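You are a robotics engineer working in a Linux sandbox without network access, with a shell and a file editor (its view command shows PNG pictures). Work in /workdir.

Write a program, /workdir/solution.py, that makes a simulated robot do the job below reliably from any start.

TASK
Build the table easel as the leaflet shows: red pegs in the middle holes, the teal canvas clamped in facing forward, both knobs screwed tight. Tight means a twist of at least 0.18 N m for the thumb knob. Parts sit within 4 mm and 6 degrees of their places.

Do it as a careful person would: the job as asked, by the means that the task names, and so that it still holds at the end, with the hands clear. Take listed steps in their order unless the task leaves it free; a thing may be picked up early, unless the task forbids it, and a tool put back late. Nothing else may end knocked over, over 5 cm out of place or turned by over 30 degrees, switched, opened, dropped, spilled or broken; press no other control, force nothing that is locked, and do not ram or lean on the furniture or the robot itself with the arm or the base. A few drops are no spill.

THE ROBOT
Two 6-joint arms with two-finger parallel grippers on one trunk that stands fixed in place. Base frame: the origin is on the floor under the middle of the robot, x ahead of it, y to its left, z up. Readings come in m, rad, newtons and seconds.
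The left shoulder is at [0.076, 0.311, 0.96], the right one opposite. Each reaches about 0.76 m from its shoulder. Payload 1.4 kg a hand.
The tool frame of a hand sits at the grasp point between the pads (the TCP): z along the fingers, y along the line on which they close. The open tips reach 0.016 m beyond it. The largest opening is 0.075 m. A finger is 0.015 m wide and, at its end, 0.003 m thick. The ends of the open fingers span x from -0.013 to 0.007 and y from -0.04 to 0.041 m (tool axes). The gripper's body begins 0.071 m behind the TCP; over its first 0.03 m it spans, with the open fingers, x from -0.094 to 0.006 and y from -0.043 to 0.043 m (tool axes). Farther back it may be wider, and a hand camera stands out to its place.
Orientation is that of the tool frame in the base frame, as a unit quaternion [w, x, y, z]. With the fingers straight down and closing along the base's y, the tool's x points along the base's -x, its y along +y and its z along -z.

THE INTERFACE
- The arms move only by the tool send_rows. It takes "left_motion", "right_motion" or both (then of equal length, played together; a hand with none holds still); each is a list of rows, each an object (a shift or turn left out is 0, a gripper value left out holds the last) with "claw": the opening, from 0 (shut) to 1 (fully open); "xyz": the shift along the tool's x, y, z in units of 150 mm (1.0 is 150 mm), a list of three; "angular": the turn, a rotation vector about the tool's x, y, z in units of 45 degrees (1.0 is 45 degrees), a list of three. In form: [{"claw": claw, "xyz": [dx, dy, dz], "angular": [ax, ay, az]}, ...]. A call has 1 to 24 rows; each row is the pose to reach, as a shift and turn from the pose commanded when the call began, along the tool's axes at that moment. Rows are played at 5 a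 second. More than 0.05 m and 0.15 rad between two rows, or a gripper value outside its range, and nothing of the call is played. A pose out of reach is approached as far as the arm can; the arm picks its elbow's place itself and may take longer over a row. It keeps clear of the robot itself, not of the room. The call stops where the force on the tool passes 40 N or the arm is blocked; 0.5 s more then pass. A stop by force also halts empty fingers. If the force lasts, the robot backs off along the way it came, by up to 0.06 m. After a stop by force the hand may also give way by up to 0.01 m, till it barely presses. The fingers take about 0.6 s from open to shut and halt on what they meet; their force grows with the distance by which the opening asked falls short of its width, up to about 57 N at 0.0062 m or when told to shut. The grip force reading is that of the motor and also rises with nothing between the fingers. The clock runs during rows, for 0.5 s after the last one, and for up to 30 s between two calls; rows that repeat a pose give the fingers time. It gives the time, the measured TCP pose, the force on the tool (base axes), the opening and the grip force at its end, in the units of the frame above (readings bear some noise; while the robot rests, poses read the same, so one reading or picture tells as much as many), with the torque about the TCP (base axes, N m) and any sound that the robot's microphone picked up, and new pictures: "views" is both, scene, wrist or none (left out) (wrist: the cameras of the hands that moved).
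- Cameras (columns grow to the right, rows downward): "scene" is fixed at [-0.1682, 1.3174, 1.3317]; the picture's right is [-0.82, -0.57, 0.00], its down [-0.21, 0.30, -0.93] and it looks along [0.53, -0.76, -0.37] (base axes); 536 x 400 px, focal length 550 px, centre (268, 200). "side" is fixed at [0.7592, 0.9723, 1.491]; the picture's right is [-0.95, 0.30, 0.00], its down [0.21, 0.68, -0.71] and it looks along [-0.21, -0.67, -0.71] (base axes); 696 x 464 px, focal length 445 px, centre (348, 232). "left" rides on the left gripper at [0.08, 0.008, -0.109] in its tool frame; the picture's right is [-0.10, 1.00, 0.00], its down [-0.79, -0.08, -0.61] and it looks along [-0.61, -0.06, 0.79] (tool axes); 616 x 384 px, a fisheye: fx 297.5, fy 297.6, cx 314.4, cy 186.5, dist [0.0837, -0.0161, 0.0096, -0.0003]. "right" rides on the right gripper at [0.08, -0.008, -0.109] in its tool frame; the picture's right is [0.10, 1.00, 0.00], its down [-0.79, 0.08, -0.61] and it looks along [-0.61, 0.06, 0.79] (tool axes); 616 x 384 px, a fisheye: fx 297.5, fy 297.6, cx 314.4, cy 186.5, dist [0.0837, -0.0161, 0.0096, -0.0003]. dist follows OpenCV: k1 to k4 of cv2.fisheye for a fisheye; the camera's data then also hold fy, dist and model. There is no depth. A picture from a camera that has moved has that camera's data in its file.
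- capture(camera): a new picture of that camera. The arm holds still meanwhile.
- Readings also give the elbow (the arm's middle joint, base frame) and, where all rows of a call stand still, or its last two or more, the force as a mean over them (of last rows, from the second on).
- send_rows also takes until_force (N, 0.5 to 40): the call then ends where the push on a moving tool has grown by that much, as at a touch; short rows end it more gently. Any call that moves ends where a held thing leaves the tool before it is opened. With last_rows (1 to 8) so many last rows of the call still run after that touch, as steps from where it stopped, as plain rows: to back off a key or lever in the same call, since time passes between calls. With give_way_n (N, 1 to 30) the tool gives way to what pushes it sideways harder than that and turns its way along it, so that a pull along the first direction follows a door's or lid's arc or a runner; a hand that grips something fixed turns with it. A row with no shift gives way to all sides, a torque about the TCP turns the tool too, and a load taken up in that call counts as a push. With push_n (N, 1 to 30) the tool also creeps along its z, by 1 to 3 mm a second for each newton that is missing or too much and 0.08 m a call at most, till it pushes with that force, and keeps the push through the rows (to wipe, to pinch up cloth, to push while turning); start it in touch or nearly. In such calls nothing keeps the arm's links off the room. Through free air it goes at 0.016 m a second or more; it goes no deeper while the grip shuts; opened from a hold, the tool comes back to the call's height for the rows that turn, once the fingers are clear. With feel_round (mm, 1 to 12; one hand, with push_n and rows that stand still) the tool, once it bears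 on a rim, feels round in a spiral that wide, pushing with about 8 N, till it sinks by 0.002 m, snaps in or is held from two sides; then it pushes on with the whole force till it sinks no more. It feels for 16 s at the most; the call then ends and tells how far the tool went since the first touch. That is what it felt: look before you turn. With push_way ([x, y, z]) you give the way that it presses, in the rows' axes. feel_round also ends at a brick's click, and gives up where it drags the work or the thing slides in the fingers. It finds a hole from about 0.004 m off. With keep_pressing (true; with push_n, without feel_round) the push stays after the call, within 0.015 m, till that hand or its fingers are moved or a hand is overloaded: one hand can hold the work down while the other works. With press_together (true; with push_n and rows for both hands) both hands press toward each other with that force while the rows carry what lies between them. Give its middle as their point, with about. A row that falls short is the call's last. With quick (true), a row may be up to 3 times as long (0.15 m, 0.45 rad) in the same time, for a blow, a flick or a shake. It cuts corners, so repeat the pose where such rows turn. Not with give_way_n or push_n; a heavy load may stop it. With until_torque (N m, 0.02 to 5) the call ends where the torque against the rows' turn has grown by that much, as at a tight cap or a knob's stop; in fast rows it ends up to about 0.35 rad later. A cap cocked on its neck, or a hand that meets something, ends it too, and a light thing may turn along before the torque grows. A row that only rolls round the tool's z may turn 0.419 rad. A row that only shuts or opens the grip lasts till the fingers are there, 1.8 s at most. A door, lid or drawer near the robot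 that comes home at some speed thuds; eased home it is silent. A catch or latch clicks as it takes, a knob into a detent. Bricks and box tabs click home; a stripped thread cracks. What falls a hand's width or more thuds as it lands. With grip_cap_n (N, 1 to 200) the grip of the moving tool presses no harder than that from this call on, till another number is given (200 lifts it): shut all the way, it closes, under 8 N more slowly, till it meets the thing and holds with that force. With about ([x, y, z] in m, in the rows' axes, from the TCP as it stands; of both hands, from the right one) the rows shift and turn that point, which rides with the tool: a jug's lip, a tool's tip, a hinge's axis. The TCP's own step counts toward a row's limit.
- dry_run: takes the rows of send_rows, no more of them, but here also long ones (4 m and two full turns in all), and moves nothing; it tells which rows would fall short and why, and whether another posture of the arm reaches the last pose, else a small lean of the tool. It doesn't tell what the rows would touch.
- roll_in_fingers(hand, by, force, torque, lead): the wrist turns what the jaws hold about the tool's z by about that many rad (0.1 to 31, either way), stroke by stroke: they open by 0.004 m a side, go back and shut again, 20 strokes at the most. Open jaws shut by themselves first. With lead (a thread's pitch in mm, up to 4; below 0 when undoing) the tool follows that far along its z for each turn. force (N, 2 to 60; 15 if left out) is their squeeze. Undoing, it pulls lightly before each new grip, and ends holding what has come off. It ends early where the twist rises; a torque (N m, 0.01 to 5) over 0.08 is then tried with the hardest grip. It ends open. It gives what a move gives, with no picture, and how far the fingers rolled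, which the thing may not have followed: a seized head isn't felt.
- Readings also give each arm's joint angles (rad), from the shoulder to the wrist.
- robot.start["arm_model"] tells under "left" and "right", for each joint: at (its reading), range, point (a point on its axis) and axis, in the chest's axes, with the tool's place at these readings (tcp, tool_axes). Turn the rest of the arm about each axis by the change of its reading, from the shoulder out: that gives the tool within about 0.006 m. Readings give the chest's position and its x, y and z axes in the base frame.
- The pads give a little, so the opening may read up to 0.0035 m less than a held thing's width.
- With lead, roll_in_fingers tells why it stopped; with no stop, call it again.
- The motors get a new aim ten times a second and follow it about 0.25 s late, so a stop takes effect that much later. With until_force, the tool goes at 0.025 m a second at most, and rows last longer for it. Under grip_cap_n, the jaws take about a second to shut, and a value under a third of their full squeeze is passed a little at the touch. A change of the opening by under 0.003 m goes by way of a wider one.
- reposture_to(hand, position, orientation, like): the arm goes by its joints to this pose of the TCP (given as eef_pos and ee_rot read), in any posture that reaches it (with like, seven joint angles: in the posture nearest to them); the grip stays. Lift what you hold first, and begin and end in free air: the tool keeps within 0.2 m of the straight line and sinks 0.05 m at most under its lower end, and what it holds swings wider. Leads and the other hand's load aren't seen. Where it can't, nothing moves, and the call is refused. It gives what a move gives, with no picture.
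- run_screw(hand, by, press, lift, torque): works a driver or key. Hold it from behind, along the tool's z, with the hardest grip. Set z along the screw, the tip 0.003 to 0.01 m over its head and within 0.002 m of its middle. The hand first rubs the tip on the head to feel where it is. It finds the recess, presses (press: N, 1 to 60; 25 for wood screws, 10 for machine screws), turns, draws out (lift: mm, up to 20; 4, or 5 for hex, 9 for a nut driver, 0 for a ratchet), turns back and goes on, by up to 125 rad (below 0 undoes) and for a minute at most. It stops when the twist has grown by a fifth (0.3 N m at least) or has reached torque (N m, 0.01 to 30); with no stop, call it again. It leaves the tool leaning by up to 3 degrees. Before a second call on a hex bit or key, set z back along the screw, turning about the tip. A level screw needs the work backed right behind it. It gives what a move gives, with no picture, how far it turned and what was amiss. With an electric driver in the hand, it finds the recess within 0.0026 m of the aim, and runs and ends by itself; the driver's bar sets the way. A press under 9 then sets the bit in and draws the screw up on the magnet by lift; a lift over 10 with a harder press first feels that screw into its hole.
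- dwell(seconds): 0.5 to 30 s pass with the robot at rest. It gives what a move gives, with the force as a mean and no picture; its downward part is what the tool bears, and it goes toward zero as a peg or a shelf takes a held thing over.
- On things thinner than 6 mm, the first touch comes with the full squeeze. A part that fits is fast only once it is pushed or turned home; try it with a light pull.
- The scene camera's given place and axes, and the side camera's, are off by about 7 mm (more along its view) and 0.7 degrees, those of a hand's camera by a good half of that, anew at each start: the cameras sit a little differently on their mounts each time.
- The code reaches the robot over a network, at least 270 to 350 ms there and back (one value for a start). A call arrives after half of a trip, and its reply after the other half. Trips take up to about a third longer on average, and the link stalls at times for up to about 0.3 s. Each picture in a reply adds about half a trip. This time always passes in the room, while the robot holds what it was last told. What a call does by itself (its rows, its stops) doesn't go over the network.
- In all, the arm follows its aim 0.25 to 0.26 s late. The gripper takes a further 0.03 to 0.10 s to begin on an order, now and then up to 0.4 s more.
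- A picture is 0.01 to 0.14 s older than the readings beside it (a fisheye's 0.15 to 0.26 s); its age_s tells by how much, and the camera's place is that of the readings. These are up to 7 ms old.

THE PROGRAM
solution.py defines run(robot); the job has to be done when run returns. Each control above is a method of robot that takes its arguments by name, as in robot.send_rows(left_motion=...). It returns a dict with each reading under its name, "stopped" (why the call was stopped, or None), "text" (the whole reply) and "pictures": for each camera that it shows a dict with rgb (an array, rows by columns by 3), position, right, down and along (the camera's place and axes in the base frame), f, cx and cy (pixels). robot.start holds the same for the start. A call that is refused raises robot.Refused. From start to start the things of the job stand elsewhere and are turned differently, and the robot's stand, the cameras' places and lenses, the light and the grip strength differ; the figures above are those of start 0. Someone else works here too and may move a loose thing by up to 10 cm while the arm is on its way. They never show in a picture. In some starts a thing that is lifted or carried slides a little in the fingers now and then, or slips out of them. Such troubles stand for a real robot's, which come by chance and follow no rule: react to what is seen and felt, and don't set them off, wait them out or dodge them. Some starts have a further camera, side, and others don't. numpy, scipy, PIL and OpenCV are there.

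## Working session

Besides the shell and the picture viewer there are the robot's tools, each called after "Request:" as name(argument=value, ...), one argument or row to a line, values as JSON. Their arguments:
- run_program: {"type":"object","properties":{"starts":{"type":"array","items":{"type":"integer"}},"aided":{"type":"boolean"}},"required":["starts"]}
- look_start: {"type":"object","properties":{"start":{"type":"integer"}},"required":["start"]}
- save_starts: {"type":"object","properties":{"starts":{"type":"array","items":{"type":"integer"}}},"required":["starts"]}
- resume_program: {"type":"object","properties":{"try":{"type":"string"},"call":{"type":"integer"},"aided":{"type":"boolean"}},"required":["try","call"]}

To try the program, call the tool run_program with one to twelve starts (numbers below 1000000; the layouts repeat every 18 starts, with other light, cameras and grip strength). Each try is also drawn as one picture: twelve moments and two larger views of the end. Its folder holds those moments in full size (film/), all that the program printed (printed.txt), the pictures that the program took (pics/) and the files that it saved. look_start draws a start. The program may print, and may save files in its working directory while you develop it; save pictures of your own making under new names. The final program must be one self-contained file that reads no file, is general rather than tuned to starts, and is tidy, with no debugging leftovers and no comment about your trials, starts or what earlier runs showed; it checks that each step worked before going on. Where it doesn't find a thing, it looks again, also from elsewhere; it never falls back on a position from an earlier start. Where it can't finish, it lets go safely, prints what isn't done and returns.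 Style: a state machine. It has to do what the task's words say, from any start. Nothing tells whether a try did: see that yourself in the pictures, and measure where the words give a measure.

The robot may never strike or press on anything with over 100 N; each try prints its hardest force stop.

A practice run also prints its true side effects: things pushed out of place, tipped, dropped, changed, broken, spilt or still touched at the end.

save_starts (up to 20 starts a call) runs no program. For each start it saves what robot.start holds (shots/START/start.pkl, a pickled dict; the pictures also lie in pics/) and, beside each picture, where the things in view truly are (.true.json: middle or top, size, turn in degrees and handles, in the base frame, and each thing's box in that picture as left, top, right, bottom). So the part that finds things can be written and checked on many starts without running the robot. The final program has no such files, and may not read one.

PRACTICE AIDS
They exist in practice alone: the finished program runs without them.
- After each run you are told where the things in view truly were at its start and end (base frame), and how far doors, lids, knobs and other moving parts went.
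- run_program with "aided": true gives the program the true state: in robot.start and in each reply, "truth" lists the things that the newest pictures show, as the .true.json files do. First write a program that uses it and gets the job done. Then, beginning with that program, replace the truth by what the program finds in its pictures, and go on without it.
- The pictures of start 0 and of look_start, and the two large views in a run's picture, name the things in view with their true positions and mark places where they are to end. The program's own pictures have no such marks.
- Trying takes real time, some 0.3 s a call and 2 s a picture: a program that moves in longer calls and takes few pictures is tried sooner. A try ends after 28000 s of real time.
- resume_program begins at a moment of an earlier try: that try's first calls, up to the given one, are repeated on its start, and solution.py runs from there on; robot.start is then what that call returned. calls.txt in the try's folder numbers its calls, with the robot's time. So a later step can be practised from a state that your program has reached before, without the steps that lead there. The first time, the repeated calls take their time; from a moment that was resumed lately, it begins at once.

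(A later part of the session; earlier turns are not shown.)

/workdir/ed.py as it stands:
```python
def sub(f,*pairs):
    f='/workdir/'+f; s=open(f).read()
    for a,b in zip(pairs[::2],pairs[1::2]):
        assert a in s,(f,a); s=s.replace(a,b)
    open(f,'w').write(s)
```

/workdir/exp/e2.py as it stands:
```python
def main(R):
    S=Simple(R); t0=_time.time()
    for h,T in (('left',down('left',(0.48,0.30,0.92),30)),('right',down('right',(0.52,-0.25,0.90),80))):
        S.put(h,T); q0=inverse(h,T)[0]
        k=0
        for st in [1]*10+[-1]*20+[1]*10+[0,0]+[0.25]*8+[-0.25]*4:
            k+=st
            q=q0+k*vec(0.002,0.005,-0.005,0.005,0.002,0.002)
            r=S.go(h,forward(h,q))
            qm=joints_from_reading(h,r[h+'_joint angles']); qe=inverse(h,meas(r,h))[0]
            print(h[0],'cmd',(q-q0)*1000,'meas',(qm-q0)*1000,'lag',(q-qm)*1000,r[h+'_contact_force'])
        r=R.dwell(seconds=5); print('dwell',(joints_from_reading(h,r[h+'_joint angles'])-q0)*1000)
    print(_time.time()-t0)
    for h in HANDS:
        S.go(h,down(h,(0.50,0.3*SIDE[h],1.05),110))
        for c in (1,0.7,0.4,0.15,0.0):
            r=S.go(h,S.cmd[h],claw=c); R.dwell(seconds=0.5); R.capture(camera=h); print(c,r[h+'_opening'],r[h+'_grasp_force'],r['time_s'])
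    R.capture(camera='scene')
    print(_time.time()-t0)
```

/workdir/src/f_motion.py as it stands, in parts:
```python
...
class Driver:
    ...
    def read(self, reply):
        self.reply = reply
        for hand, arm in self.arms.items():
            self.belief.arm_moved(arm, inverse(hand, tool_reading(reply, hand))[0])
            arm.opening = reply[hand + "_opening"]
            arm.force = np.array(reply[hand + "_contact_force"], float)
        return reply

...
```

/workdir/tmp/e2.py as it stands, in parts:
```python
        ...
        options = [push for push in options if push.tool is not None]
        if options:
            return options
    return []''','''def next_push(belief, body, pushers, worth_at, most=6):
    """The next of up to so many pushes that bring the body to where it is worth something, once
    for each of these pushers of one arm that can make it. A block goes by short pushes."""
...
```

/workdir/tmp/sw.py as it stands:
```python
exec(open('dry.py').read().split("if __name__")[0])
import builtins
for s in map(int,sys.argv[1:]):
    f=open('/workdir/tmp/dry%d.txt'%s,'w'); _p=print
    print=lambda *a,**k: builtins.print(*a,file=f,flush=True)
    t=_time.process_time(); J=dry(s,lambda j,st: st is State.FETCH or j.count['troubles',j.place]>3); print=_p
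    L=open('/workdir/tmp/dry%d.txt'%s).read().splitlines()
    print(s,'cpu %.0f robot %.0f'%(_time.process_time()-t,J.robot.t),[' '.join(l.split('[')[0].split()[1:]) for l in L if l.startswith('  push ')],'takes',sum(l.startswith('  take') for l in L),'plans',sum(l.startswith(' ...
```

```bash
cd /workdir && cat src/k_fitting.py
```

```text
from j_hands import *

# ---------------------------------------------------------------- fitting a part into its place

GAP = 0.006
THREADED = ("ledge", "clamp", "rail")
RINGS = (0.0015, 0.0025, 0.0035, 0.0045, 0.002, 0.003)

# How far past its entry a part has to get to be surely in, and the force that takes it in.
ENTERING = {"upright": (0.008, 2.0), "peg": (0.008, 1.2), "ledge": (0.036, 0.4), "clamp": (0.036, 0.4),
            "rail": (0.007, 0.8), "knob": (0.002, 0.6), "cup": (0.006, 0.6)}


def misplacement(body, place):
    """How far a part on the easel is from its place: its middle's shift along the place's axes,
    and its angle."""
    E = inv(place.local) @ body.local
    E = E @ nearest_spin(body.kind, inv(E))
    return apply(E, body.shape.middle) - body.shape.middle, norm(rotvec(E))


def is_astray(body, place):
    return body.kind == "peg" and norm(misplacement(body, place)[0][:2]) > 0.012


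def nearest_spin(kind, T):
    """Of the turns that leave a part the same, the one nearest to T."""
    if kind in ROUND:
        return turn(EZ, np.arctan2(T[1, 0] - T[0, 1], T[0, 0] + T[1, 1]))
    return min(SPINS[kind], key=lambda spin: norm(rotvec(inv(spin) @ T)))


class Fitting:
    """A part on its way into its place. Its depth is how far it still has to go."""

    def __init__(self, hands, body, place):
        self.hands, self.belief, self.body, self.place = hands, hands.belief, body, place
        self.foot, self.arm, self.watcher = hands.belief.foot, None, None
        self.spin, self.beside, self.entered, self.clear = np.eye(4), np.zeros(3), False, place.entry + GAP
        self.uprights = sorted((b for b in self.belief.all("upright") if b.parent is self.foot and b is not body),
                               key=lambda b: abs(b.local[0, 3] - place.local[0, 3]))

    def axis_at(self, depth):
        """The place's frame at this depth, following the ledge or the uprights as they truly stand."""
        T = self.foot.pose @ off(self.place.local, depth)
        if self.body.kind == "cup":
            return self.belief.all("ledge")[0].pose @ shift(np.sign(self.place.local[0, 3]) * CUP_X, -0.001, depth)
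        if self.body.kind in THREADED + ("peg", "knob"):
            errors = []
            for upright in self.uprights[:1 + (self.body.kind in THREADED)]:
                ideal = self.foot.pose @ BAR @ shift(np.sign(upright.local[0, 3]) * POST_X, 0, -MORTISE_DEPTH)
                level = min(apply(inv(ideal), T[:3, 3])[2], STUD_END) * EZ
                errors.append(apply(upright.pose, level) - apply(ideal, level))
            T = moved(T, np.mean(errors, axis=0))
        return T

    def part_at(self, depth):
        return self.axis_at(depth) @ self.spin

    def tool_at(self, depth):
        return moved(self.part_at(depth), self.axes() @ self.beside) @ inv(self.body.local)

    def axes(self):
        return (self.foot.pose @ self.place.local)[:3, :3]

    def depth(self):
        return (inv(self.axis_at(0)) @ self.body.pose)[2, 3]

    def tips(self):
        """The points of the part that meet the easel first."""
        if self.body.kind in THREADED:
            return [apply(inv(self.place.local @ self.spin) @ BAR, (s * POST_X, 0, 0)) * vec(1, 1, 0) for s in BOTH]
        return [vec(0, 0, -0.02 * (self.body.kind == "peg"))]

    def misses(self):
        """How far those points are beside their way, along the place's axes."""
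        tips = self.tips()
        return (apply(self.body.pose, tips) - apply(self.part_at(self.depth()), tips)) @ self.axes() * vec(1, 1, 0)

    def leeway(self):
        return np.clip(self.misses().mean(0), -0.004, 0.004)

    def push(self, force):
        return -force * self.axes()[:, 2], apply(self.body.local, np.mean(self.tips(), axis=0))

    def look(self):
        return [self.hands.look(arm, self.body) for arm in (self.arm, self.watcher) if arm]

    def recheck(self):
        """Look again after a touch. Once the part is in, the easel guides it better than the
        pictures do."""
        self.belief.loosen(self.foot, BUMPED)
        self.belief.loosen(self.body, IN_HAND * 0.7, self.arm.tool())
        self.look()
        if self.entered:
            self.beside = self.leeway()
        print("seen", delta(self.part_at(0), self.body.pose), tr(self.hands.robot.last, self.body.kind))  #D

    def get_watched(self, depth):
        other = self.hands.other(self.arm)
        mate = {"upright": [self.foot], "cup": self.belief.all("ledge")}.get(self.body.kind, self.uprights)[0]
        lines = [self.tool_at(d) for d in np.linspace(0, self.clear, 4)] if self.body.parent is self.arm else []
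        self.watcher = None
        if self.hands.watch(other, apply(self.part_at(depth), self.tips()), [self.body, mate], lines):
            self.watcher = other
            self.hands.look(other, self.body)

    def look_over(self):
        """Look at the part on the easel with each hand's camera."""
        self.belief.loosen(self.body, ON_EASEL, self.body.pose)
        for arm in self.hands.arms.values():
            self.hands.views_of(arm, [self.foot, self.body], self.body.middle, 1)

    def at_entry(self):
        return self.depth() < self.place.entry + HOVER and np.abs(self.misses()).max() < 0.015

    def choose_spin(self):
        holds = self.hands.planner.fittings(self.body, self.place, -0.0012, arms=[self.arm],
                                            choices=[self.hands.as_held(self.body).grasp])
        if not holds:
            raise Trouble(f"the {self.body.kind} cannot go into its place as it is held")
        self.spin = holds[0].spin

    def approach(self):
        self.arm = self.body.parent
        self.choose_spin()
        self.hands.go(self.arm, self.tool_at(self.place.entry + HOVER), speed=0.12)
        self.belief.loosen(self.body, IN_HAND / 2, self.arm.tool())
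        self.hands.look(self.arm, self.body)
        self.get_watched(self.place.entry)

    def line_up(self):
        for _ in range(3):
            self.hands.hover(self.arm, self.tool_at(self.clear))
            if max(fit.quality for fit in self.look()) < NO_FIT:
                raise Trouble(f"the {self.body.kind} does not sit in the fingers as it did")
            print("lined", delta(self.part_at(self.place.entry), self.body.pose), "bias", self.arm.bias * 1e3)  #D
            miss = np.linalg.norm(self.misses() - self.beside, axis=1).max()
            if miss < 0.0018 and abs(self.depth() - self.clear) < 0.003:
                return
        if miss > 0.0075:
            raise Trouble(f"the {self.body.kind} stays {miss * 1000:.0f} mm beside its way in")

    def circle(self, radius, force):
        """Rub the part lightly round its aim, so that it drops in where the hole truly is."""
        angles = np.arange(12) * 2 * np.pi / 10
        tool = self.tool_at(self.place.entry - 0.003)
        Q = self.arm.solve(np.array([moved(tool, self.axes() @ vec(np.cos(a), np.sin(a), 0) * radius)
                                     for a in angles]))[0]
        self.hands.play(self.arm, shaken(Q + give(self.arm, Q, *self.push(force)), np.full(len(Q), 1.4)))
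        print(" ring %.1f" % (radius * 1e3), delta(self.part_at(0), self.body.pose))  #D

    def advance(self, goal, force, stride=0.005, patience=4):
        """Work the part in to this depth in short pushes, so that the soft wrist cannot cant it;
        shake harder while it sticks. Tells whether it got there."""
        stalls, least = 0, stride
        while stalls < patience:
            before = self.depth()
            aim = max(before - stride, goal - 0.002)
            self.hands.glide(self.arm, self.tool_at(aim), 0.003, 1.4 + 0.4 * stalls, self.push(force))
            print(" adv %.1f" % (aim * 1e3), delta(self.part_at(0), self.body.pose))  #D
            if self.depth() < goal + 0.0005:
                return True
            stalls = stalls + 1 if before - self.depth() < 0.0012 else 0
            stride = min(stride * 1.6, 0.02) if self.depth() < aim + 0.002 else least
        return False

    def feel_way_in(self):
        """Come down on the entry and search round it. Tells whether the part went in."""
        entry, (bite, force) = self.place.entry, ENTERING[self.body.kind]
        self.hands.glide(self.arm, self.tool_at(entry - 0.003), 0.002, push=self.push(force / 2))
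        print(" in", delta(self.part_at(0), self.body.pose))  #D
        for radius in (0,) + RINGS:
            if radius:
                self.circle(radius, force)
            if self.depth() < entry - 0.002 or not radius:
                self.beside = self.leeway() * bool(radius)
                self.advance(entry - bite, force, 0.004, 2)
                if self.depth() < entry - min(0.75 * bite, 0.012):
                    self.recheck()
                    return self.depth() < entry - 0.7 * bite
                self.beside = np.zeros(3)
        return False

    def enter(self):
        for attempt in range(5):
            self.beside = np.zeros(3)
            if attempt % 2:
                self.get_watched(self.place.entry)
            self.line_up()
            if self.feel_way_in():
                self.entered, self.beside = True, self.leeway()
                print("  entered", self.body.kind, attempt, self.beside[:2] * 1e3)  #D
                return
            self.back_out(self.clear)
            self.belief.loosen(self.foot, BUMPED)
            self.belief.loosen(self.body, IN_HAND * 0.7, self.arm.tool())
        raise Trouble(f"the {self.body.kind} does not go into its place")

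    def back_out(self, depth):
        """Draw the part straight back to this depth."""
        self.arm.aim, self.entered = self.arm.q, False
        way = max(depth - self.depth(), 0) * self.axes()[:, 2]
        self.hands.glide(self.arm, moved(self.arm.tool(), way), 0.003)

    def push_home(self, harder=0.0):
        force = harder + (1.5 if self.body.kind in ("upright", "peg") else 0.2)
        if self.depth() > 0.05:
            self.advance(self.depth() - 0.03, force)
            self.recheck()
        for extra in (0.0, 1.0, 2.5):
            self.advance(self.place.drop - 0.001, force + extra, patience=3)
            self.recheck()
            if self.depth() < -0.0055:
                if self.place.body is None or self.body.kind == "peg":
                    self.back_out(self.clear)
                raise Trouble(f"the {self.body.kind} meets nothing at its place")
            if self.depth() < self.place.drop + 0.0015:
                return

    def resting(self):
        """Where the part will rest once it is let go, and the doubt about that."""
        depth = max(self.depth() - 0.7 * self.place.drop, 0.0)
        spin = nearest_spin(self.body.kind, inv(self.axis_at(0)) @ self.body.pose)
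        sag = 0.05 if self.body.kind in THREADED else 0.015
        return self.axis_at(depth) @ spin, (0.0015, 0.0015, 0.0015 + min(depth, 0.005), sag, 0.015, 0.01)

    def release(self):
        """Let go of the part on the easel, take the hand away and see where the part rests."""
        hands, body, belief = self.hands, self.body, self.belief
        T, doubt = self.resting()
        hands.let_go(body, self.foot, T, np.zeros(6))
        self.place.body, body.missed = body, 1
        hands.withdraw(self.arm, self.axes()[:, 2] if body.kind == "canvas" else EZ)
        belief.loosen(body, doubt, body.pose)
        belief.loosen(self.foot, BUMPED)
        self.look()
        print("released", delta(self.part_at(0), body.pose), tr(hands.robot.last, body.kind), tr(hands.robot.last, "foot"))  #D

    def install(self):
        """Bring the held part to its place, put it in and take the hand away."""
        self.approach()
        self.enter()
        self.push_home()
        self.release()

    def regrip(self, choices=None):
        way = self.axes()[:, 2]
        holds = self.hands.planner.holds_along(self.body, pick_path(self.body.pose, way), 0.0008, choices)
        if not holds:
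            raise Unsuited(f"no hand can get at the {self.body.kind} to push it home")
        self.arm, self.entered = holds[0].arm, True
        self.hands.grip(self.body, holds[0], way)
        self.spin = nearest_spin(self.body.kind, inv(self.axis_at(0)) @ self.body.pose)
        self.get_watched(self.depth())

    def reseat(self):
        """Take hold again of a part that is not quite home, and push it home; a peg in the
        wrong hole comes out first."""
        astray = is_astray(self.body, self.place)
        self.regrip()
        if astray:
            self.back_out(self.clear)
            self.enter()
        self.recheck()
        self.push_home(1.0)
        self.release()


class Pressing(Fitting):
    """Pushes a peg that has crept out under the ledge back in, with the shut fingertips."""

    def look_over(self):
        """Look under the ledge. The peg counts as out unless the pictures show that it is in."""
        peg, belief = self.body, self.belief
        belief.put(peg, self.foot, self.axis_at(-0.007) @ turn(EX, rad(4)) @ shift(0, 0, 0.011), np.zeros(6))
        belief.loosen(peg, (0.0005, 0.0005, 0.004, 0.02, 0.02, 0), peg.pose)
        for arm in self.hands.arms.values():
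            self.hands.views_of(arm, [self.uprights[0], peg], apply(peg.pose, (0, -0.003, 0.009)), 1)
        peg.missed = 0

    def reseat(self):
        hands, holds = self.hands, self.hands.planner.fittings(self.body, self.place)
        if not holds:
            raise Unsuited("no hand can get at the peg to push it home")
        arm, tool = holds[0].arm, holds[0].T
        print("  poke", arm.hand, POKES.index(holds[0].grasp), "%.2f %.1f" % (holds[0].worth, holds[0].gap * 1e3), tr(hands.robot.last, "peg"))  #D
        hands.go(arm, self.axis_at(self.place.entry + HOVER) @ tool, speed=0.12, opening=0.0)
        for depth in (0.028, 0.022):
            hands.look(arm, self.foot)
            hands.hover(arm, self.axis_at(depth) @ tool)
        try:
            for depth, force in ((0.004, 0.0), (-POKE_GAP, 1.5), (-POKE_GAP - 0.002, 3.0)):
                hands.glide(arm, self.axis_at(depth) @ tool, shake=1.5, push=(-force * self.axes()[:, 2], TIP_REACH * EZ))
                print(" poked", delta(self.axis_at(-POKE_GAP) @ tool, arm.tool()), tr(hands.robot.last, "peg"), tr(hands.robot.last, "foot"))  #D
        finally:
            self.belief.loosen(self.foot, 3 * BUMPED)
            hands.glide(arm, self.axis_at(self.place.entry + HOVER) @ tool, 0.003)
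        hands.look(arm, self.foot)
        self.body.missed = 1


class Leaning(Fitting):
    """Stands the canvas on the ledge, midway between the lip and the uprights, and leans it back."""

    STANCE = shift(0, -0.0025, 0) @ turn(EX, -rad(1.5))

    def tips(self):
        return [vec(s * CANVAS_X, 0, 0) for s in BOTH]

    def depth(self):
        return apply(inv(self.axis_at(0)) @ self.body.pose, self.tips())[:, 2].max()

    def leeway(self):
        return np.zeros(3)

    def enter(self):
        """Lower the canvas. While it lands on the lip, its far end is turned more to the uprights;
        while it lands to one side, it is aimed more to the other."""
        side = np.sign(inv(self.body.local)[0, 3])
        near, landings = shift(side * CANVAS_X, 0, 0), 0
        for attempt in range(6):
            swing = turn(EZ, -side * rad(0.5 + 0.8 * landings))
            self.spin = shift(0, 0.001 * landings, 0) @ near @ swing @ inv(near) @ self.STANCE
            if not self.watcher or attempt == 3:
                self.get_watched(self.place.entry)
            self.line_up()
            self.hands.glide(self.arm, self.tool_at(-0.0025), 0.002, push=self.push(0.3))
            if self.depth() > 0.001:
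                self.advance(0.0, 0.5, 0.003, 2)
            self.recheck()
            aside = self.misses()[0, 0]
            if self.depth() < 0.002 and abs(aside) < 0.0013 + 0.0003 * attempt:
                self.entered = True
                return
            landings += self.depth() >= 0.002
            self.beside = np.clip(self.beside - 0.6 * aside * EX, -0.003, 0.003)
            self.back_out(self.clear)
        raise Trouble("the canvas does not come down behind the ledge's lip")

    def push_home(self, harder=0.0):
        """The canvas needs no push."""

    def resting(self):
        return self.body.pose, (0.001, 0.002, 0.001, 0.04, 0.01, 0.015)

    def reseat(self):
        """Take the canvas by a strip that stands out beside an upright, and stand it anew."""
        aside = misplacement(self.body, self.place)[0][0]
        self.regrip([Grasp(shift(-aside * (aside * g.T[0, 3] < 0), 0, 0) @ g.T, g.width, g.cost - aside * g.T[0, 3] * 300)
                     for g in GRASPS["canvas"]])
        if self.belief.all("clamp")[0].parent is self.foot:
            self.clear = 0.003
        self.back_out(self.clear)
        self.enter()
        self.release()
```

```bash
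cd /workdir && export OMP_NUM_THREADS=1 OPENBLAS_NUM_THREADS=1 && python3 - <<'E'
s=open('tmp/e2.py').read()
s=s.replace("""        if options:
            return options
    return []''','''def next_push""","""        if options:
            return options
        pushes.openers[first[0], first[1] // 2:] = False
    return []''','''def next_push""")
open('tmp/e2.py','w').write(s)
E
PYTHONPATH=/workdir python3 tmp/e2.py && (PYTHONPATH=$PYTHONPATH:/workdir timeout 400 python3 tmp/sw.py 11 0 2 4 7 > tmp/o1.txt 2>&1 &  PYTHONPATH=$PYTHONPATH:/workdir timeout 400 python3 tmp/sw.py 9 13 14 16 > tmp/o2.txt 2>&1; wait); cat tmp/o1.txt tmp/o2.txt | cut -c1-300
```

```text
11 cpu 10 robot 180 ['rail right', 'rail right', 'rail right'] takes 2 plans 5   far [] []
0 cpu 19 robot 248 ['canvas block left', 'knob left', 'peg left', 'peg left'] takes 3 plans 46   far [] []
2 cpu 6 robot 106 ['canvas block right'] takes 2 plans 4   far [] []
4 cpu 4 robot 70 ['canvas block left'] takes 1 plans 2   far [] []
7 cpu 10 robot 155 ['canvas block left', 'canvas block left', 'canvas block left'] takes 1 plans 4   far [] []
9 cpu 15 robot 111 ['knob left'] takes 2 plans 28   far [] []
13 cpu 20 robot 254 ['peg right', 'clamp left', 'clamp left'] takes 4 plans 23   far [] []
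14 cpu 5 robot 90 ['canvas block left', 'canvas block left'] takes 1 plans 3   far [] []
16 cpu 6 robot 106 ['knob left', 'knob left'] takes 1 plans 3   far [] []
```

```bash
cd /workdir && sed -n '/FETCH canvas/,/SWEEP clamp/p' runs/023_start137/log.txt | grep -v "^   way\|slid " | cut -c1-170 | tail -n +8 | head -70
```

```text
  opening 27.6
  look l 480 lea 1.00/15 led 0.93/140 upr 0.73/7
  easel at [  -1.9   -1.9    0.0    0.0   -0.0    1.0]
  slide left 79 5 of 5
  look l 483 foo 0.86/173 lea 0.77/58 led 0.82/93 upr 0.88/12 upr 0.89/51
  look l 485 foo 0.85/172 lea 0.73/59 led 0.80/69 upr 0.79/8 upr 0.81/41
  grip miss [   0.2   -0.0   -0.8   -0.0   -0.0    0.1]
  opening 27.2
  look l 496 foo 0.85/188 lea 0.94/41 led 0.92/99 upr 0.92/68
  easel at [  -6.9    3.4    0.1    0.0   -0.0   -0.4]
== CHOOSE canvas 5 call 496 t 1346 cpu 268
== FETCH canvas 5 call 496 t 1346 cpu 268
  fetch canvas 0.64 True
  take canvas 0.70 left 17 skew 16 
  look l 499 can 0.91/34 cla 0.37/116 rai 0.87/45
  look l 501 can 0.93/56 cla 0.38/145 rai 0.90/46
  grip miss [   2.8    0.2   -0.7    0.1    0.1   -0.3]
  opening 16.0
  look l 507 can 0.95/43 cla 0.38/126 rai 0.87/43
  in hand change [   0.0    0.0    0.0    0.0    0.0    0.0]
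== FIT canvas 5 call 507 t 1375 cpu 273
  look l 510 foo 0.49/14 lea 0.65/57 led 0.78/13 upr 0.88/38
  look l 512 foo 0.59/19 lea 0.66/58 led 0.69/21 upr 0.93/28
Trouble while trying to put the held part into its place: the canvas does not sit in the fingers as it did
   at line_up:2550 < enter:2707 < install:2656 < fit:3534
== RECOVER canvas 5 call 512 t 1420 cpu 305
== FIT canvas 5 call 514 t 1427 cpu 306
  look l 516 foo 0.46/15 lea 0.67/57 led 0.72/17 upr 0.93/28
  look r 519 foo 0.67/65 lea 0.64/70 led 0.91/144 upr 0.86/118 upr 0.91/67 cla 0.57/81
  look l 521 foo 0.56/17 lea 0.59/58 led 0.70/20 upr 0.84/29
  look r 522 foo 0.68/64 lea 0.64/70 led 0.94/144 upr 0.85/96 upr 0.92/65 cla 0.56/81
Trouble while trying to put the held part into its place: the canvas does not sit in the fingers as it did
   at line_up:2550 < enter:2707 < install:2656 < fit:3534
== RECOVER canvas 5 call 522 t 1447 cpu 311
== FIT canvas 5 call 524 t 1455 cpu 311
  look l 528 foo 0.49/15 lea 0.66/56 led 0.84/14 upr 0.86/32
  look r 531 foo 0.71/82 lea 0.69/59 led 0.89/134 upr 0.90/45 upr 0.87/111 peg 0.68/5
  look l 533 foo 0.55/18 lea 0.63/58 led 0.65/23 upr 0.87/27
  look r 534 foo 0.70/80 lea 0.69/55 led 0.92/135 upr 0.91/42 upr 0.88/91 peg 0.70/5
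Trouble while trying to put the held part into its place: the canvas does not sit in the fingers as it did
   at line_up:2550 < enter:2707 < install:2656 < fit:3534
== RECOVER canvas 5 call 534 t 1496 cpu 329
== FIT canvas 5 call 536 t 1504 cpu 330
  look l 540 foo 0.46/16 lea 0.66/58 led 0.70/18 upr 0.95/29
  look r 543 foo 0.80/17 lea 0.49/80 led 0.81/98 upr 0.77/76 upr 0.86/65 can 0.95/26 peg 0.74/7
  look l 545 foo 0.58/19 lea 0.65/59 led 0.77/23 upr 0.92/36
  look r 546 foo 0.99/13 lea 0.59/78 led 0.79/98 upr 0.78/82 upr 0.83/80 can 0.93/27 peg 0.73/8
Trouble while trying to put the held part into its place: the canvas does not sit in the fingers as it did
   at line_up:2550 < enter:2707 < install:2656 < fit:3534
== RECOVER canvas 5 call 546 t 1543 cpu 345
== CHOOSE canvas 5 call 548 t 1551 cpu 346
== PUT_DOWN canvas 5 call 548 t 1551 cpu 346
  look l 552 foo 0.82/96 lea 0.88/50 led 0.71/66 upr 0.65/74 upr 0.75/65 can 0.97/83 can 0.79/45 cla 0.89/87
  look l 558 foo 0.74/95 lea 0.76/48 led 0.69/37 upr 0.90/31 can 0.99/74 can 0.90/79 cla 0.73/157
== CHOOSE canvas 5 call 558 t 1580 cpu 350
== FETCH canvas 5 call 558 t 1580 cpu 350
  fetch canvas 0.69 False
  take canvas 1.01 left 24 skew 0 
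  look l 561 foo 0.96/44 can 0.97/103 can 0.98/107 cla 0.98/144
  look l 563 foo 0.96/32 can 0.97/100 can 0.93/87 cla 0.98/165
  grip miss [  -0.4   -0.4    0.1   -0.0   -0.1    0.1]
  opening 14.7
  look l 567 foo 0.97/46 can 0.98/102 can 0.96/69 cla 0.98/161
  in hand change [   0.2    0.7    1.6    0.4    0.2    0.2]
== FIT canvas 5 call 567 t 1607 cpu 358
  look l 570 foo 0.81/70 lea 1.00/93 led 0.90/45 upr 0.95/8 upr 0.66/45 can 0.98/68
  look l 572 foo 0.77/75 lea 1.00/93 led 0.92/43 upr 0.83/40 can 0.96/61
lined [   2.5   -0.8    7.9   -0.5    0.0    0.1] bias [  -1.3    6.5   -3.9    2.7   -0.4    3.3]
  look l 574 foo 0.77/77 lea 1.00/92 led 0.85/47 upr 0.90/35 can 0.95/59
lined [  -0.3    0.3    5.9    0.0   -0.1    0.0] bias [  -1.4    6.3   -3.6    1.0   -1.1    2.6]
```

```bash
cd /workdir && sed -n 60,330p src/e_belief.py
```

```text
        self.hand, self.mount = hand, mount
        self.slots = slice(first, first + len(ARM_DOUBT))
        self.errors = np.zeros(len(ARM_DOUBT))
        self.q, self.opening, self.force = np.zeros(6), FULL_OPENING, np.zeros(3)
        self.table_colour = USUAL_TABLE_COLOUR
        self.command, self.aim, self.lens = np.eye(4), self.q, None
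        self.bias, self.rests, self.recent = np.zeros(6), 0, {}

    def terms(self, q):
        return np.ones(6), q - USUAL_JOINTS, gravity_torques(self.hand, q), np.ones(6)

    def joint_errors(self, q):
        return sum(self.errors[part] * term
                   for part, term in zip((OFFSET, GAIN, SAG, PLAY), self.terms(q)))

    def links(self, q):
        T, places, ways = forward(self.hand, q + self.joint_errors(q), True)
        return T @ nudge(self.errors[TIP]), places, ways

    def tool(self, q=None):
        """Where the tool truly is at these readings."""
        q = self.q if q is None else q
        key = q.tobytes() + self.errors.tobytes()
        if key not in self.recent:
            self.recent = {**dict(list(self.recent.items())[-20:]), key: self.links(q)[0]}
        return self.recent[key]

    def camera_in_tool(self):
        return self.mount @ nudge(self.errors[MOUNT])

    def solve(self, T):
        """The readings at which the tool is truly at T, and the room that the joints have there."""
        true, bend = inverse(self.hand, T @ inv(nudge(self.errors[TIP])))
        q = true - self.joint_errors(true - self.errors[OFFSET])
        return q, joint_room(q, bend)

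    def jacobian(self, pivot, with_mount):
        """How a point of the tool (or of the camera) moves with this arm's errors."""
        T, places, ways = self.links(self.q)
        joints = np.vstack([np.cross(ways, pivot - places).T, ways.T])
        return np.hstack([joints * term for term in self.terms(self.q)]
                         + [lever(T @ self.camera_in_tool(), pivot) * with_mount, lever(T, pivot)])

    def gripper(self):
        return hand_shapes(self.opening, self.tool())


class Body:
    """A thing in the room: on the table (no parent), in a hand (an Arm) or on another body.
    missed counts the pictures in a row that should have shown it and did not."""

    def __init__(self, kind, slots, T):
        self.kind, self.shape, self.slots = kind, SHAPES[kind], slots
        self.parent, self.local, self.missed = None, T, 0
        self.home = self.last_rest = T

    @property
    def pose(self):
        return frame_of(self.parent) @ self.local

    @property
    def middle(self):
        return apply(self.pose, self.shape.middle)

    def looks_from(self, eye):
        """The shape and the colours to go by; from in front, those of the canvas's painted face."""
        if self.kind == "canvas" and unit(eye - self.middle) @ self.pose[:3, 1] < -0.25:
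            return PAINTING, ("teal",)
        return self.shape, PAINT[self.kind]


def frame_of(parent):
    if parent is None:
        return np.eye(4)
    return parent.tool() if isinstance(parent, Arm) else parent.pose


class Belief:
    """A Kalman filter over both arms' errors and the poses of all bodies."""

    def __init__(self, mounts):
        n = len(ARM_DOUBT)
        self.arms = {hand: Arm(hand, k * n, mounts[hand]) for k, hand in enumerate(HANDS)}
        self.bodies, self.table = [], None
        self.spread = np.zeros((2 * n + 6 * MOST_BODIES,) * 2)
        self.random = np.random.default_rng(0)
        for arm in self.arms.values():
            self.reset(arm.slots, np.diag(ARM_DOUBT ** 2))

    def reset(self, slots, spread):
        self.spread[slots, :] = self.spread[:, slots] = 0
        self.spread[slots, slots] = spread

    def all(self, kind):
        return [body for body in self.bodies if body.kind == kind]

    def placed(self, without=()):
        """The bodies as (shape, pose), but for these and what they carry."""
        return [(body.shape, body.pose) for body in self.bodies
                if body not in without and (body.parent is None or body.parent not in without)]

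    def held(self, arm):
        return next((body for body in self.bodies if body.parent is arm), None)

    def add(self, kind, T, doubt):
        self.bodies.append(self.suppose(kind, T, doubt, len(self.bodies)))
        return self.bodies[-1]

    def suppose(self, kind, T, doubt, number=MOST_BODIES - 1):
        """A body at T that is not counted among the known ones."""
        first = 2 * len(ARM_DOUBT) + 6 * number
        body = Body(kind, slice(first, first + 6), T)
        self.put(body, None, T, doubt)
        return body

    @contextlib.contextmanager
    def lacking(self, bodies):
        """For a while, leave these bodies and what they carry out of the known ones."""
        known = self.bodies
        self.bodies = [b for b in known if b not in bodies and b.parent not in bodies]
        try:
            yield
        finally:
            self.bodies = known

    @property
    def foot(self):
        return self.all("foot")[0]

    def block_under(self, body):
        return next((block for block in self.bodies if body in self.riders(block)), None)

    def riders(self, body):
        """What stands in this block."""
        return [b for b in self.bodies if b.parent is None and body.kind == b.kind + " block"
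                and b.pose[2, 2] > 0.9 and body.shape.depth(apply(inv(body.pose), b.pose[:3, 3])) < 0.004]

    def put(self, body, parent, T, doubt):
        """Start anew with the body at T, carried by the parent. See loosen for the doubt."""
        body.parent, body.local = parent, inv(frame_of(parent)) @ T
        body.last_rest = T if parent is None else body.last_rest
        self.reset(body.slots, 0)
        self.loosen(body, doubt)

    def loosen(self, body, doubt, axes=None):
        """Add doubt about a body's pose: three shifts and three turns about a frame's axes
        (the base's axes at the body's middle, unless a frame is given)."""
        axes = shift(*body.middle) if axes is None else axes
        A = np.linalg.solve(lever(body.pose, body.middle), lever(axes, body.middle))
        A[5] *= body.kind not in ROUND
        self.spread[body.slots, body.slots] += A @ np.diag(np.square(doubt)) @ A.T

    def arm_moved(self, arm, q):
        way = np.abs(q - arm.q).max()
        arm.q = q
        if way > 0.002:
            kept = PLAY_KEPT * np.exp(-way / 0.6)
            play = slice(arm.slots.start + PLAY.start, arm.slots.start + PLAY.stop)
            arm.errors[PLAY] *= kept
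            self.spread[play, :] *= kept[:, None]
            self.spread[:, play] *= kept
            self.spread[play, play] += np.diag((1 - kept ** 2) * ARM_DOUBT[PLAY] ** 2)

    def jacobian(self, thing, pivot, with_mount=False):
        """How a point that rides with a body or an arm moves with all the unknowns."""
        J = np.zeros((6, len(self.spread)))
        while isinstance(thing, Body):
            J[:, thing.slots] = lever(thing.pose, pivot)
            thing = thing.parent
        if thing is not None:
            J[:, thing.slots] = thing.jacobian(pivot, with_mount)
        return J

    def doubt_between(self, a, b, point):
        """The covariance of how a stands to b, at this point."""
        J = self.jacobian(a, point) - self.jacobian(b, point)
        return J @ self.spread @ J.T

    def camera(self, view):
        arm = self.arms[view.hand]
        self.arm_moved(arm, view.q)
        return arm.tool() @ arm.camera_in_tool()

    def scenery(self, view, without=None):
        """Everything that may stand in the camera's way in a view, as (shape, pose)."""
        return [(body.shape, body.pose) for body in self.bodies if body is not without] + view.hands(self)

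    def fit(self, view, body):
        camera = self.camera(view)
        J = self.jacobian(body, body.middle) - self.jacobian(self.arms[view.hand], body.middle, True)
        alike = [(other.shape, other.pose) for other in self.bodies
                 if other is not body and set(PAINT[other.kind]) & set(PAINT[body.kind])]
        floor, (shape, colours) = fit_floor(camera, body.shape, body.pose), body.looks_from(camera[:3, 3])
        fit = Fit(view, camera, shape, body.pose, colours, J @ self.spread @ J.T + floor,
                  self.scenery(view, body), alike, self.random)
        fit.jacobian, fit.floor = J, floor
        if "linen" in colours and fit.quality < 0.75:  # bare linen is as pale as the walls
            fit.quality = fit.evidence = fit.lines = 0.0
        return fit

    def learn(self, fit):
        link = self.spread @ fit.jacobian.T
        spread = fit.jacobian @ link + fit.floor
        change = link @ np.linalg.solve(spread, fit.motion)
        self.spread -= link @ np.linalg.solve(np.eye(6) + fit.precision @ spread, fit.precision) @ link.T
        self.spread = (self.spread + self.spread.T) / 2
        self.correct(change)

    def learn_seated(self, body, depth):
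        """Learn that a body which seemed to be at this depth has gone all the way down."""
        link = self.spread[body.slots.start + 2].copy()
        gain = link / (link[body.slots.start + 2] + 0.0002 ** 2)
        self.spread -= np.outer(gain, link)
        self.correct(-depth * gain)

    def correct(self, change):
        for arm in self.arms.values():
            arm.errors += change[arm.slots]
        for body in self.bodies:
            body.local = body.local @ nudge(change[body.slots])

    def observe(self, view, bodies, needed=None):
        """Fit these bodies to the picture in turn and learn from the good fits; for the needed
        one, a fair fit will do."""
        fits = {}
        for body in bodies:
            fit = self.fit(view, body)
            if fit.quality < 0.75 and fit.lines > 12:
                before = self.spread.copy()
                self.unsettle(body)
                wider = self.fit(view, body)
                if wider.quality > max(GOOD_FIT, fit.quality + 0.15):
                    fit = wider
                else:
                    self.spread = before
            if fit.good or body is needed and fit.quality > FAIR_FIT:
                self.learn(fit)
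                body.missed = 0
            elif fit.lines > 15 and fit.quality < NO_FIT and (body is needed or body.parent is None):
                body.missed += 1
            fits[body] = fit
        return fits

    def unsettle(self, body):
        """Allow for the body having been pushed, or having slid in the fingers. An upright
        can only rock in its mortise or go with the foot."""
        if body.parent is None:
            self.loosen(body, (0.006, 0.006, 0, 0, 0, 0.06))
        elif isinstance(body.parent, Arm):
            self.loosen(body, (0.004, 0.0005, 0.004, 0.02, 0.12, 0.02), body.parent.tool())
        elif body.kind == "upright":
            self.unsettle(body.parent)
            self.loosen(body, (0, 0, 0, 0.012, 0.012, 0.005), body.pose)
        else:
            self.loosen(body, (0.002, 0.002, 0.008, 0.04, 0.03, 0.01), body.pose)

    def seat_camera(self, view):
        """Learn from the open fingers' outlines how the camera sits on the hand. Seen from
        behind, the rounded fingertips look a little short."""
        arm = self.arms[view.hand]
        shape = jaws(round(arm.opening * 1000))
        camera, T = self.camera(view), arm.tool() @ shift(0, 0, -0.0018)
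        pivot = apply(T, shape.middle)
        J = self.jacobian(arm, pivot) - self.jacobian(arm, pivot, True)
        floor = fit_floor(camera, shape, T)
        fit = Fit(view, camera, shape, T, ("black", "steel"), J @ self.spread @ J.T + floor,
                  [(PALM, T @ shift(0, 0, 0.012))], [], self.random)
        fit.jacobian, fit.floor = J, floor
        if fit.quality > 0.5:
            self.learn(fit)
        return fit
```

```bash
cd /workdir && for s in 138 140 141; do echo "#### $s"; grep -B4 -A9 "canvas block is not where" runs/023_start$s/log.txt | grep -v "^==\|   at \|cand" | cut -c1-170 | head -42; done
```

```text
#### 138
  fetch canvas 0.87 False
  take canvas 0.92 right 14 skew -16 
  look r 354 foo 0.62/35 lea 0.18/107 led 0.59/32 upr 0.62/75 upr 0.48/30
  look r 356 foo 0.73/36 lea 0.24/99 led 0.84/38 upr 0.62/79 upr 0.55/39 can 0.28/12
Trouble while trying to pick up the next part: the canvas block is not where it was
  look l 362 can 0.84/73 can 0.64/25
  look l 364 foo 0.88/43 lea 0.59/57 can 0.76/35 can 0.78/49
  look r 367 foo 0.90/30 can 0.70/39 can 0.88/43 peg 1.00/34
  search canvas block True [ 735.5  -67.9  753.0]  [([0.737, -0.062, 0.753], -102.0, 0)]
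--
  fetch canvas 0.86 False
  take canvas 0.59 right 14 skew -16 
  look r 369 foo 0.64/36 lea 0.22/108 led 0.66/36 upr 0.65/75 upr 0.58/31 can 0.19/7
  look r 371 foo 0.76/36 lea 0.23/96 led 0.83/39 upr 0.62/78 upr 0.58/38 can 0.18/19
Trouble while trying to pick up the next part: the canvas block is not where it was
  look r 375 foo 0.70/33 lea 0.73/90 led 0.65/25 upr 0.99/20 can 0.81/72 can 0.74/53 peg 0.97/4
  look r 377 can 0.70/65 peg 0.66/13 kno 0.47/32
  look l 381 foo 0.84/89 lea 0.70/30 led 0.90/23 can 0.76/61 can 0.77/54
--
  fetch canvas 0.74 True
  take canvas 0.21 right 14 skew -16 
  look r 396 foo 0.60/37 lea 0.22/108 led 0.65/42 upr 0.60/81 upr 0.56/31
  look r 398 foo 0.65/40 lea 0.22/103 led 0.70/46 upr 0.60/83 upr 0.62/39 can 0.27/11
Trouble while trying to pick up the next part: the canvas block is not where it was
  look l 404 lea 0.64/47 can 0.88/69 can 0.81/52
  look r 407 foo 0.83/47 can 0.71/58 can 0.81/63 kno 0.91/31
  look r 409 can 0.83/63 can 0.83/54 kno 0.69/30
  search canvas block True [ 735.0  -68.2  752.9]  [([0.737, -0.062, 0.753], -102.0, 0)]
#### 140
  fetch canvas 0.84 False
  take canvas 1.07 right 14 skew 0 
  look r 368 foo 0.80/33 lea 0.48/130 led 0.79/76 upr 0.90/111 upr 0.64/70
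  look r 370 foo 0.59/42 lea 0.24/126 led 0.70/85 upr 0.92/96 upr 0.49/88 can 0.30/10
Trouble while trying to pick up the next part: the canvas block is not where it was
  look r 372 foo 0.86/53 lea 0.69/86 led 0.97/41 can 0.91/63 cla 0.96/69 rai 0.98/32
  look l 375 foo 0.96/43 lea 0.70/86 led 0.96/44 upr 0.99/60 can 0.89/45 can 0.83/55
  look l 377 foo 0.80/68 lea 0.65/14 led 0.98/9 upr 0.93/6 can 0.90/41 can 0.89/23 kno 0.73/36
  search canvas block True [ 710.1  143.3  753.0]  [([0.724, 0.125, 0.753], -123.0, 0)]
#### 141
  take canvas 1.04 right 14 skew 0 
  look r 345 foo 0.09/49 lea 0.83/73 led 0.86/79 upr 0.69/55 upr 0.89/118
  look r 347 foo 0.15/49 lea 0.19/48 led 0.11/86 upr 0.66/96 upr 0.62/106 can 0.09/14 cla 0.10/33
  look r 348 foo 0.63/58 lea 0.26/48 led 0.54/97 upr 0.68/96 upr 0.65/103 can 0.09/19 cla 0.32/36
Trouble while trying to pick up the next part: the canvas block is not where it was
Trouble while trying to get the hands free after a trouble: the arm fell short of its way
  look l 355 foo 0.78/98 lea 0.98/42 led 0.64/81 upr 0.77/44 can 0.82/52 can 0.65/39
  look r 358 can 0.91/45 can 1.00/12 cla 0.88/102 rai 0.86/105 peg 0.94/35
--
  fetch canvas 0.80 False
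  take canvas 0.71 right 14 skew 0 
  look r 365 foo 0.85/37 lea 0.88/73 led 0.83/85 upr 0.74/83 upr 0.84/117
  look r 367 foo 0.65/57 lea 0.30/55 led 0.62/80 upr 0.66/98 upr 0.65/101 can 0.27/25 cla 0.31/39
Trouble while trying to pick up the next part: the canvas block is not where it was
  look r 371 foo 0.99/55 can 0.83/39 cla 0.85/107 rai 0.97/60 kno 0.98/31
  look r 374 foo 0.94/60 lea 0.86/39 can 0.97/60 can 0.87/47 cla 0.96/77 rai 0.95/34
  look l 379 foo 0.84/77 lea 1.00/18 led 0.76/44 upr 0.46/9 upr 0.96/36 can 0.80/41 can 0.71/47
  search canvas block True [ 709.9   99.0  753.0]  [([0.712, 0.084, 0.753], -113.0, 0)]
```

```bash
cd /workdir && cat runs/023_start140/printed.txt | cut -c1-200; grep -B7 -A2 "force on\|40 N" runs/023_start140/log.txt | cut -c1-200 | head -64; cat src/l_screwing.py
```

```text
T115 upright Stopped: stopped in row 3 (left hand): the force on the tool passed its limit at 40 N (the readings are from after the stop)
T116 upright Trouble: the upright cannot go into its place as it is held
T370 canvas Trouble: the canvas block is not where it was
T570 knob Stopped: stopped in row 3 (left hand): the force on the tool passed its limit at 40 N (the readings are from after the stop)
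T572 knob Stopped: stopped in row 6 (left hand): the force on the tool passed its limit at 40 N (the readings are from after the stop)
T598 knob Stopped: stopped in row 9 (left hand): the force on the tool passed its limit at 40 N (the readings are from after the stop)
T600 knob Stopped: stopped in row 9 (left hand): the force on the tool passed its limit at 40 N (the readings are from after the stop)
T889 canvas Unsuited: no hand can get at the canvas to push it home
T893 canvas Unsuited: no hand can get at the canvas to push it home
T897 canvas Unsuited: no hand can get at the canvas to push it home
end: t 2796 done 12 of 12 cpu 382 rss 332
  opening 18.8
  look l 107 foo 0.95/40 lea 0.73/57 led 0.87/126 upr 0.92/126 upr 0.59/59
  in hand change [   0.7   -0.1   -0.1    0.2   -0.5   -0.0]
== FIT upright 0 call 107 t 317 cpu 102
  look l 109 foo 0.16/194 lea 0.54/47 upr 0.02/27 upr 0.79/49 can 0.00/17 can 0.16/32
  look l 110 foo 0.87/207 lea 0.67/46 upr 0.98/15 upr 0.91/52 can 0.91/28 can 0.88/39
  look r 113 foo 0.96/190 lea 0.68/126 upr 0.77/35 upr 0.79/164 can 0.99/29 can 0.82/27 cla 0.95/69
Trouble while trying to put the held part into its place: stopped in row 3 (left hand): the force on the tool passed its limit at 40 N (the readings are from after the stop)
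   at send:1202 < play:1226 < glide:1287 < hover:1291 < line_up:2548 < enter:2604 < install:2656 < fit:3534
== RECOVER upright 0 call 115 t 338 cpu 105
--
 ring 4.5 [  -4.9    0.5   11.6   -0.5    0.1   -0.5]
 ring 2.0 [  -3.0   -1.2   10.4   -0.4   -0.4   -0.2]
 ring 3.0 [  -2.1   -2.0   10.4   -0.6   -0.6   -0.3]
  look r 565 foo 0.84/81 led 0.95/51 upr 0.86/60 upr 0.77/67 can 0.94/27 cla 0.81/80 rai 0.94/73 kno 0.90/22
  look l 567 lea 0.23/98 upr 0.24/18 rai 0.70/63 kno 0.75/29
  look r 568 foo 0.86/78 led 0.97/52 upr 0.83/64 upr 0.71/75 can 0.97/23 cla 0.82/80 rai 0.91/75 kno 0.03/18
lined [   2.1    1.1    9.4    2.4   -4.7    1.8] bias [  13.5   41.8  -80.6   56.7  -42.3   -4.0]
Trouble while trying to put the held part into its place: stopped in row 3 (left hand): the force on the tool passed its limit at 40 N (the readings are from after the stop)
   at send:1202 < play:1226 < glide:1287 < hover:1291 < line_up:2548 < enter:2604 < install:2810 < fit:3534
== RECOVER knob 8 call 570 t 1420 cpu 285
Trouble while trying to get the hands free after a trouble: stopped in row 6 (left hand): the force on the tool passed its limit at 40 N (the readings are from after the stop)
   at send:1202 < play:1226 < glide:1287 < back_out:2618 < recover:3602
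== RECOVER knob 8 call 572 t 1423 cpu 285
--
  grip miss [  -0.6   -0.5    0.1    0.2    0.0    0.2]
  opening 26.4
  look l 591 can 0.96/108 peg 0.91/24 cup 0.80/20 kno 0.84/28
  in hand change [  -0.6   -0.1   -0.5    0.0    1.9   -0.0]
== FIT knob 8 call 591 t 1468 cpu 292
  look l 593 lea 0.50/103 upr 0.21/14 rai 0.64/66 kno 0.90/29
  look r 596 foo 0.89/134 led 0.95/84 upr 0.62/69 upr 0.75/64 cla 0.75/49 rai 0.88/75 kno 0.64/26
Trouble while trying to put the held part into its place: stopped in row 9 (left hand): the force on the tool passed its limit at 40 N (the readings are from after the stop)
   at send:1202 < play:1226 < glide:1287 < hover:1291 < line_up:2548 < enter:2604 < install:2810 < fit:3534
== RECOVER knob 8 call 598 t 1489 cpu 294
Trouble while trying to get the hands free after a trouble: stopped in row 9 (left hand): the force on the tool passed its limit at 40 N (the readings are from after the stop)
   at send:1202 < play:1226 < glide:1287 < back_out:2618 < recover:3602
== RECOVER knob 8 call 600 t 1492 cpu 294
from k_fitting import *

# ---------------------------------------------------------------- screwing a knob on

ROLLS = rad(np.arange(0, 720, 6))
KNOB_WIDTH, KNOB_OPENING, PITCH = 0.0275, 0.042, 0.001
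TWIST = 0.25
SHORTEST_STROKE = rad(45)


class Stroke:
    """A turn of the hand about a knob's axis, clockwise from the first angle to the last."""

    def __init__(self, arm, tool, first, last):
        self.arm, self.tool, self.first, self.last = arm, tool, first, last
        self.length = last - first
        self.worth = min(self.length, 3.2) * (1 - 2.5 * norm(apply(tool, WRIST_IN_TOOL)[:2]))

    def tool_at(self, angle):
        return turn(EZ, -angle) @ self.tool

    def angle_now(self, axis):
        middle = (self.first + self.last) / 2
        return middle + wrap(-yaw_of(inv(axis) @ self.arm.tool() @ inv(self.tool)) - middle)

    def postures(self, axis, first, last):
        angles = np.linspace(first, last, 3 + int(abs(last - first) / 0.15))
        return self.arm.solve(np.array([axis @ self.tool_at(a) for a in angles]))[0]


def longest_stroke(room, axes, tool):
    """The longest turn that the arm can make with this tool pose on a knob at each of these poses."""
    spins, good = np.array([turn(EZ, -a) for a in ROLLS[:len(ROLLS) // 2]]), True
    for axis in axes:
        Q, spare = room.arm.solve(axis @ spins @ tool)
        good = good & (spare > 0.08)
        if good.any():
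            good[good] = room.gaps(Q[good]) > 0.003
    runs, count = ndimage.label(np.tile(good, 2))
    run = ROLLS[runs == 1 + np.argmax(np.bincount(runs)[1:])] if count else np.zeros(1)
    return Stroke(room.arm, tool, run[0], run[-1])


class Screwing(Fitting):
    """Sets a knob on its stud and turns it, stroke by stroke, until it is tight."""

    stroke = None

    def stroke_with(self, arm, tool, depths):
        room = Room(arm, KNOB_OPENING, self.belief.placed([self.body]))
        return longest_stroke(room, [self.axis_at(depth) for depth in depths], tool)

    def best_stroke(self):
        return max((self.stroke_with(arm, grasp.T, (0.036, 0.006, 0.0))
                    for arm in self.hands.arms.values() for grasp in GRASPS["knob"]),
                   key=lambda stroke: stroke.worth)

    def choose_spin(self):
        self.stroke = self.stroke_with(self.arm, inv(self.body.local), (self.place.entry + HOVER, 0.004))
        if self.stroke.length < rad(20):
            raise Trouble("the knob cannot be turned on its stud as it is held")
        self.spin = turn(EZ, -self.stroke.first)

    def clear_stroke(self):
        """Keep the watching arm out of the turning hand's way."""
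        Q = self.stroke.postures(self.axis_at(self.depth()), self.stroke.first, self.stroke.last)
        if Room(self.arm, KNOB_OPENING, [], other=self.hands.other(self.arm)).gaps(Q).min() < 0.015:
            self.hands.park(self.hands.other(self.arm))
            self.watcher = None

    def install(self):
        """Set the held knob on its stud and give it a first turn, so that the thread takes."""
        self.approach()
        self.enter()
        self.advance(0.002, 0.6, 0.003, 2)
        self.clear_stroke()
        self.turn_knob(self.depth(), 0.12)
        self.release()

    def turn_knob(self, depth, speed):
        """One stroke with the knob in the jaws. Tells how far it went and whether the twist ended it."""
        stroke, axis = self.stroke, self.axis_at(depth - 0.0015)
        first, stopped = stroke.angle_now(axis), False
        try:
            self.hands.follow(self.arm, stroke.postures(axis, first, stroke.last), speed, until_torque=TWIST)
        except Stopped as stop:
            if "torque" not in str(stop):
                raise
            stopped = True
        return stroke.angle_now(axis) - first, stopped

    def tighten(self):
        """Turn the knob on its stud until it rests on the rail and twice resists the full twist."""
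        hands, knob, way = self.hands, self.body, self.axes()[:, 2]
        self.stroke = stroke = self.best_stroke()
        if stroke.length < SHORTEST_STROKE:
            raise Unsuited("no hand has room to turn the knob")
        self.arm = arm = stroke.arm
        print("  stroke", arm.hand, np.degrees([stroke.first, stroke.last, np.arccos(-stroke.tool[2, 2])]))  #D
        self.clear_stroke()
        hands.go(arm, self.axis_at(self.depth() + 0.03) @ stroke.tool_at(stroke.first), opening=KNOB_OPENING)
        self.see_knob()
        hands.hover(arm, self.axis_at(self.depth() + 0.012) @ stroke.tool_at(stroke.first))
        stops = 0
        for count in range(int(12 * 2 * np.pi / stroke.length)):
            if count % 3 == 0 or stops:
                self.see_knob()
            depth = self.depth()
            hands.close_on(knob, arm, inv(knob.pose) @ self.axis_at(depth) @ stroke.tool_at(stroke.first), KNOB_WIDTH)
            try:
                turned_by, stopped = self.turn_knob(depth, 0.14 if depth > 0.0015 else 0.09)
            finally:
                hands.relax(arm)
                hands.jaws_to(arm, KNOB_OPENING)
            knob.local = off(knob.local, -min(turned_by / (2 * np.pi) * PITCH, max(depth, 0)))
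            self.belief.loosen(knob, (0, 0, 0.0003, 0, 0, 0), knob.pose)
            self.belief.loosen(self.foot, BUMPED * (2 if stopped else 0.5))
            print("  turned %.0f" % np.degrees(turned_by), stopped, "depth %.1f" % (depth * 1e3), tr(hands.robot.last, "knob"))  #D
            stops = stops + 1 if stopped else 0
            if stops > 1 and turned_by < rad(40) or stops > 3:
                break
            axis = self.axis_at(self.depth())
            hands.follow(arm, stroke.postures(axis, stroke.angle_now(axis), stroke.first), 0.2)
        self.see_knob()
        hands.line(arm, moved(arm.tool(), 0.035 * way))
        if stops < 2:
            raise Trouble("the knob turns on and on without getting tight")
        if self.depth() > 0.002:
            raise Trouble(f"the knob sticks {self.depth() * 1000:.0f} mm above the rail")

    def see_knob(self):
        fit = self.hands.look(self.arm, self.body)
        if fit.lines > 10 and fit.quality < NO_FIT:
            self.hands.lose(self.body, "is not on its stud")
```

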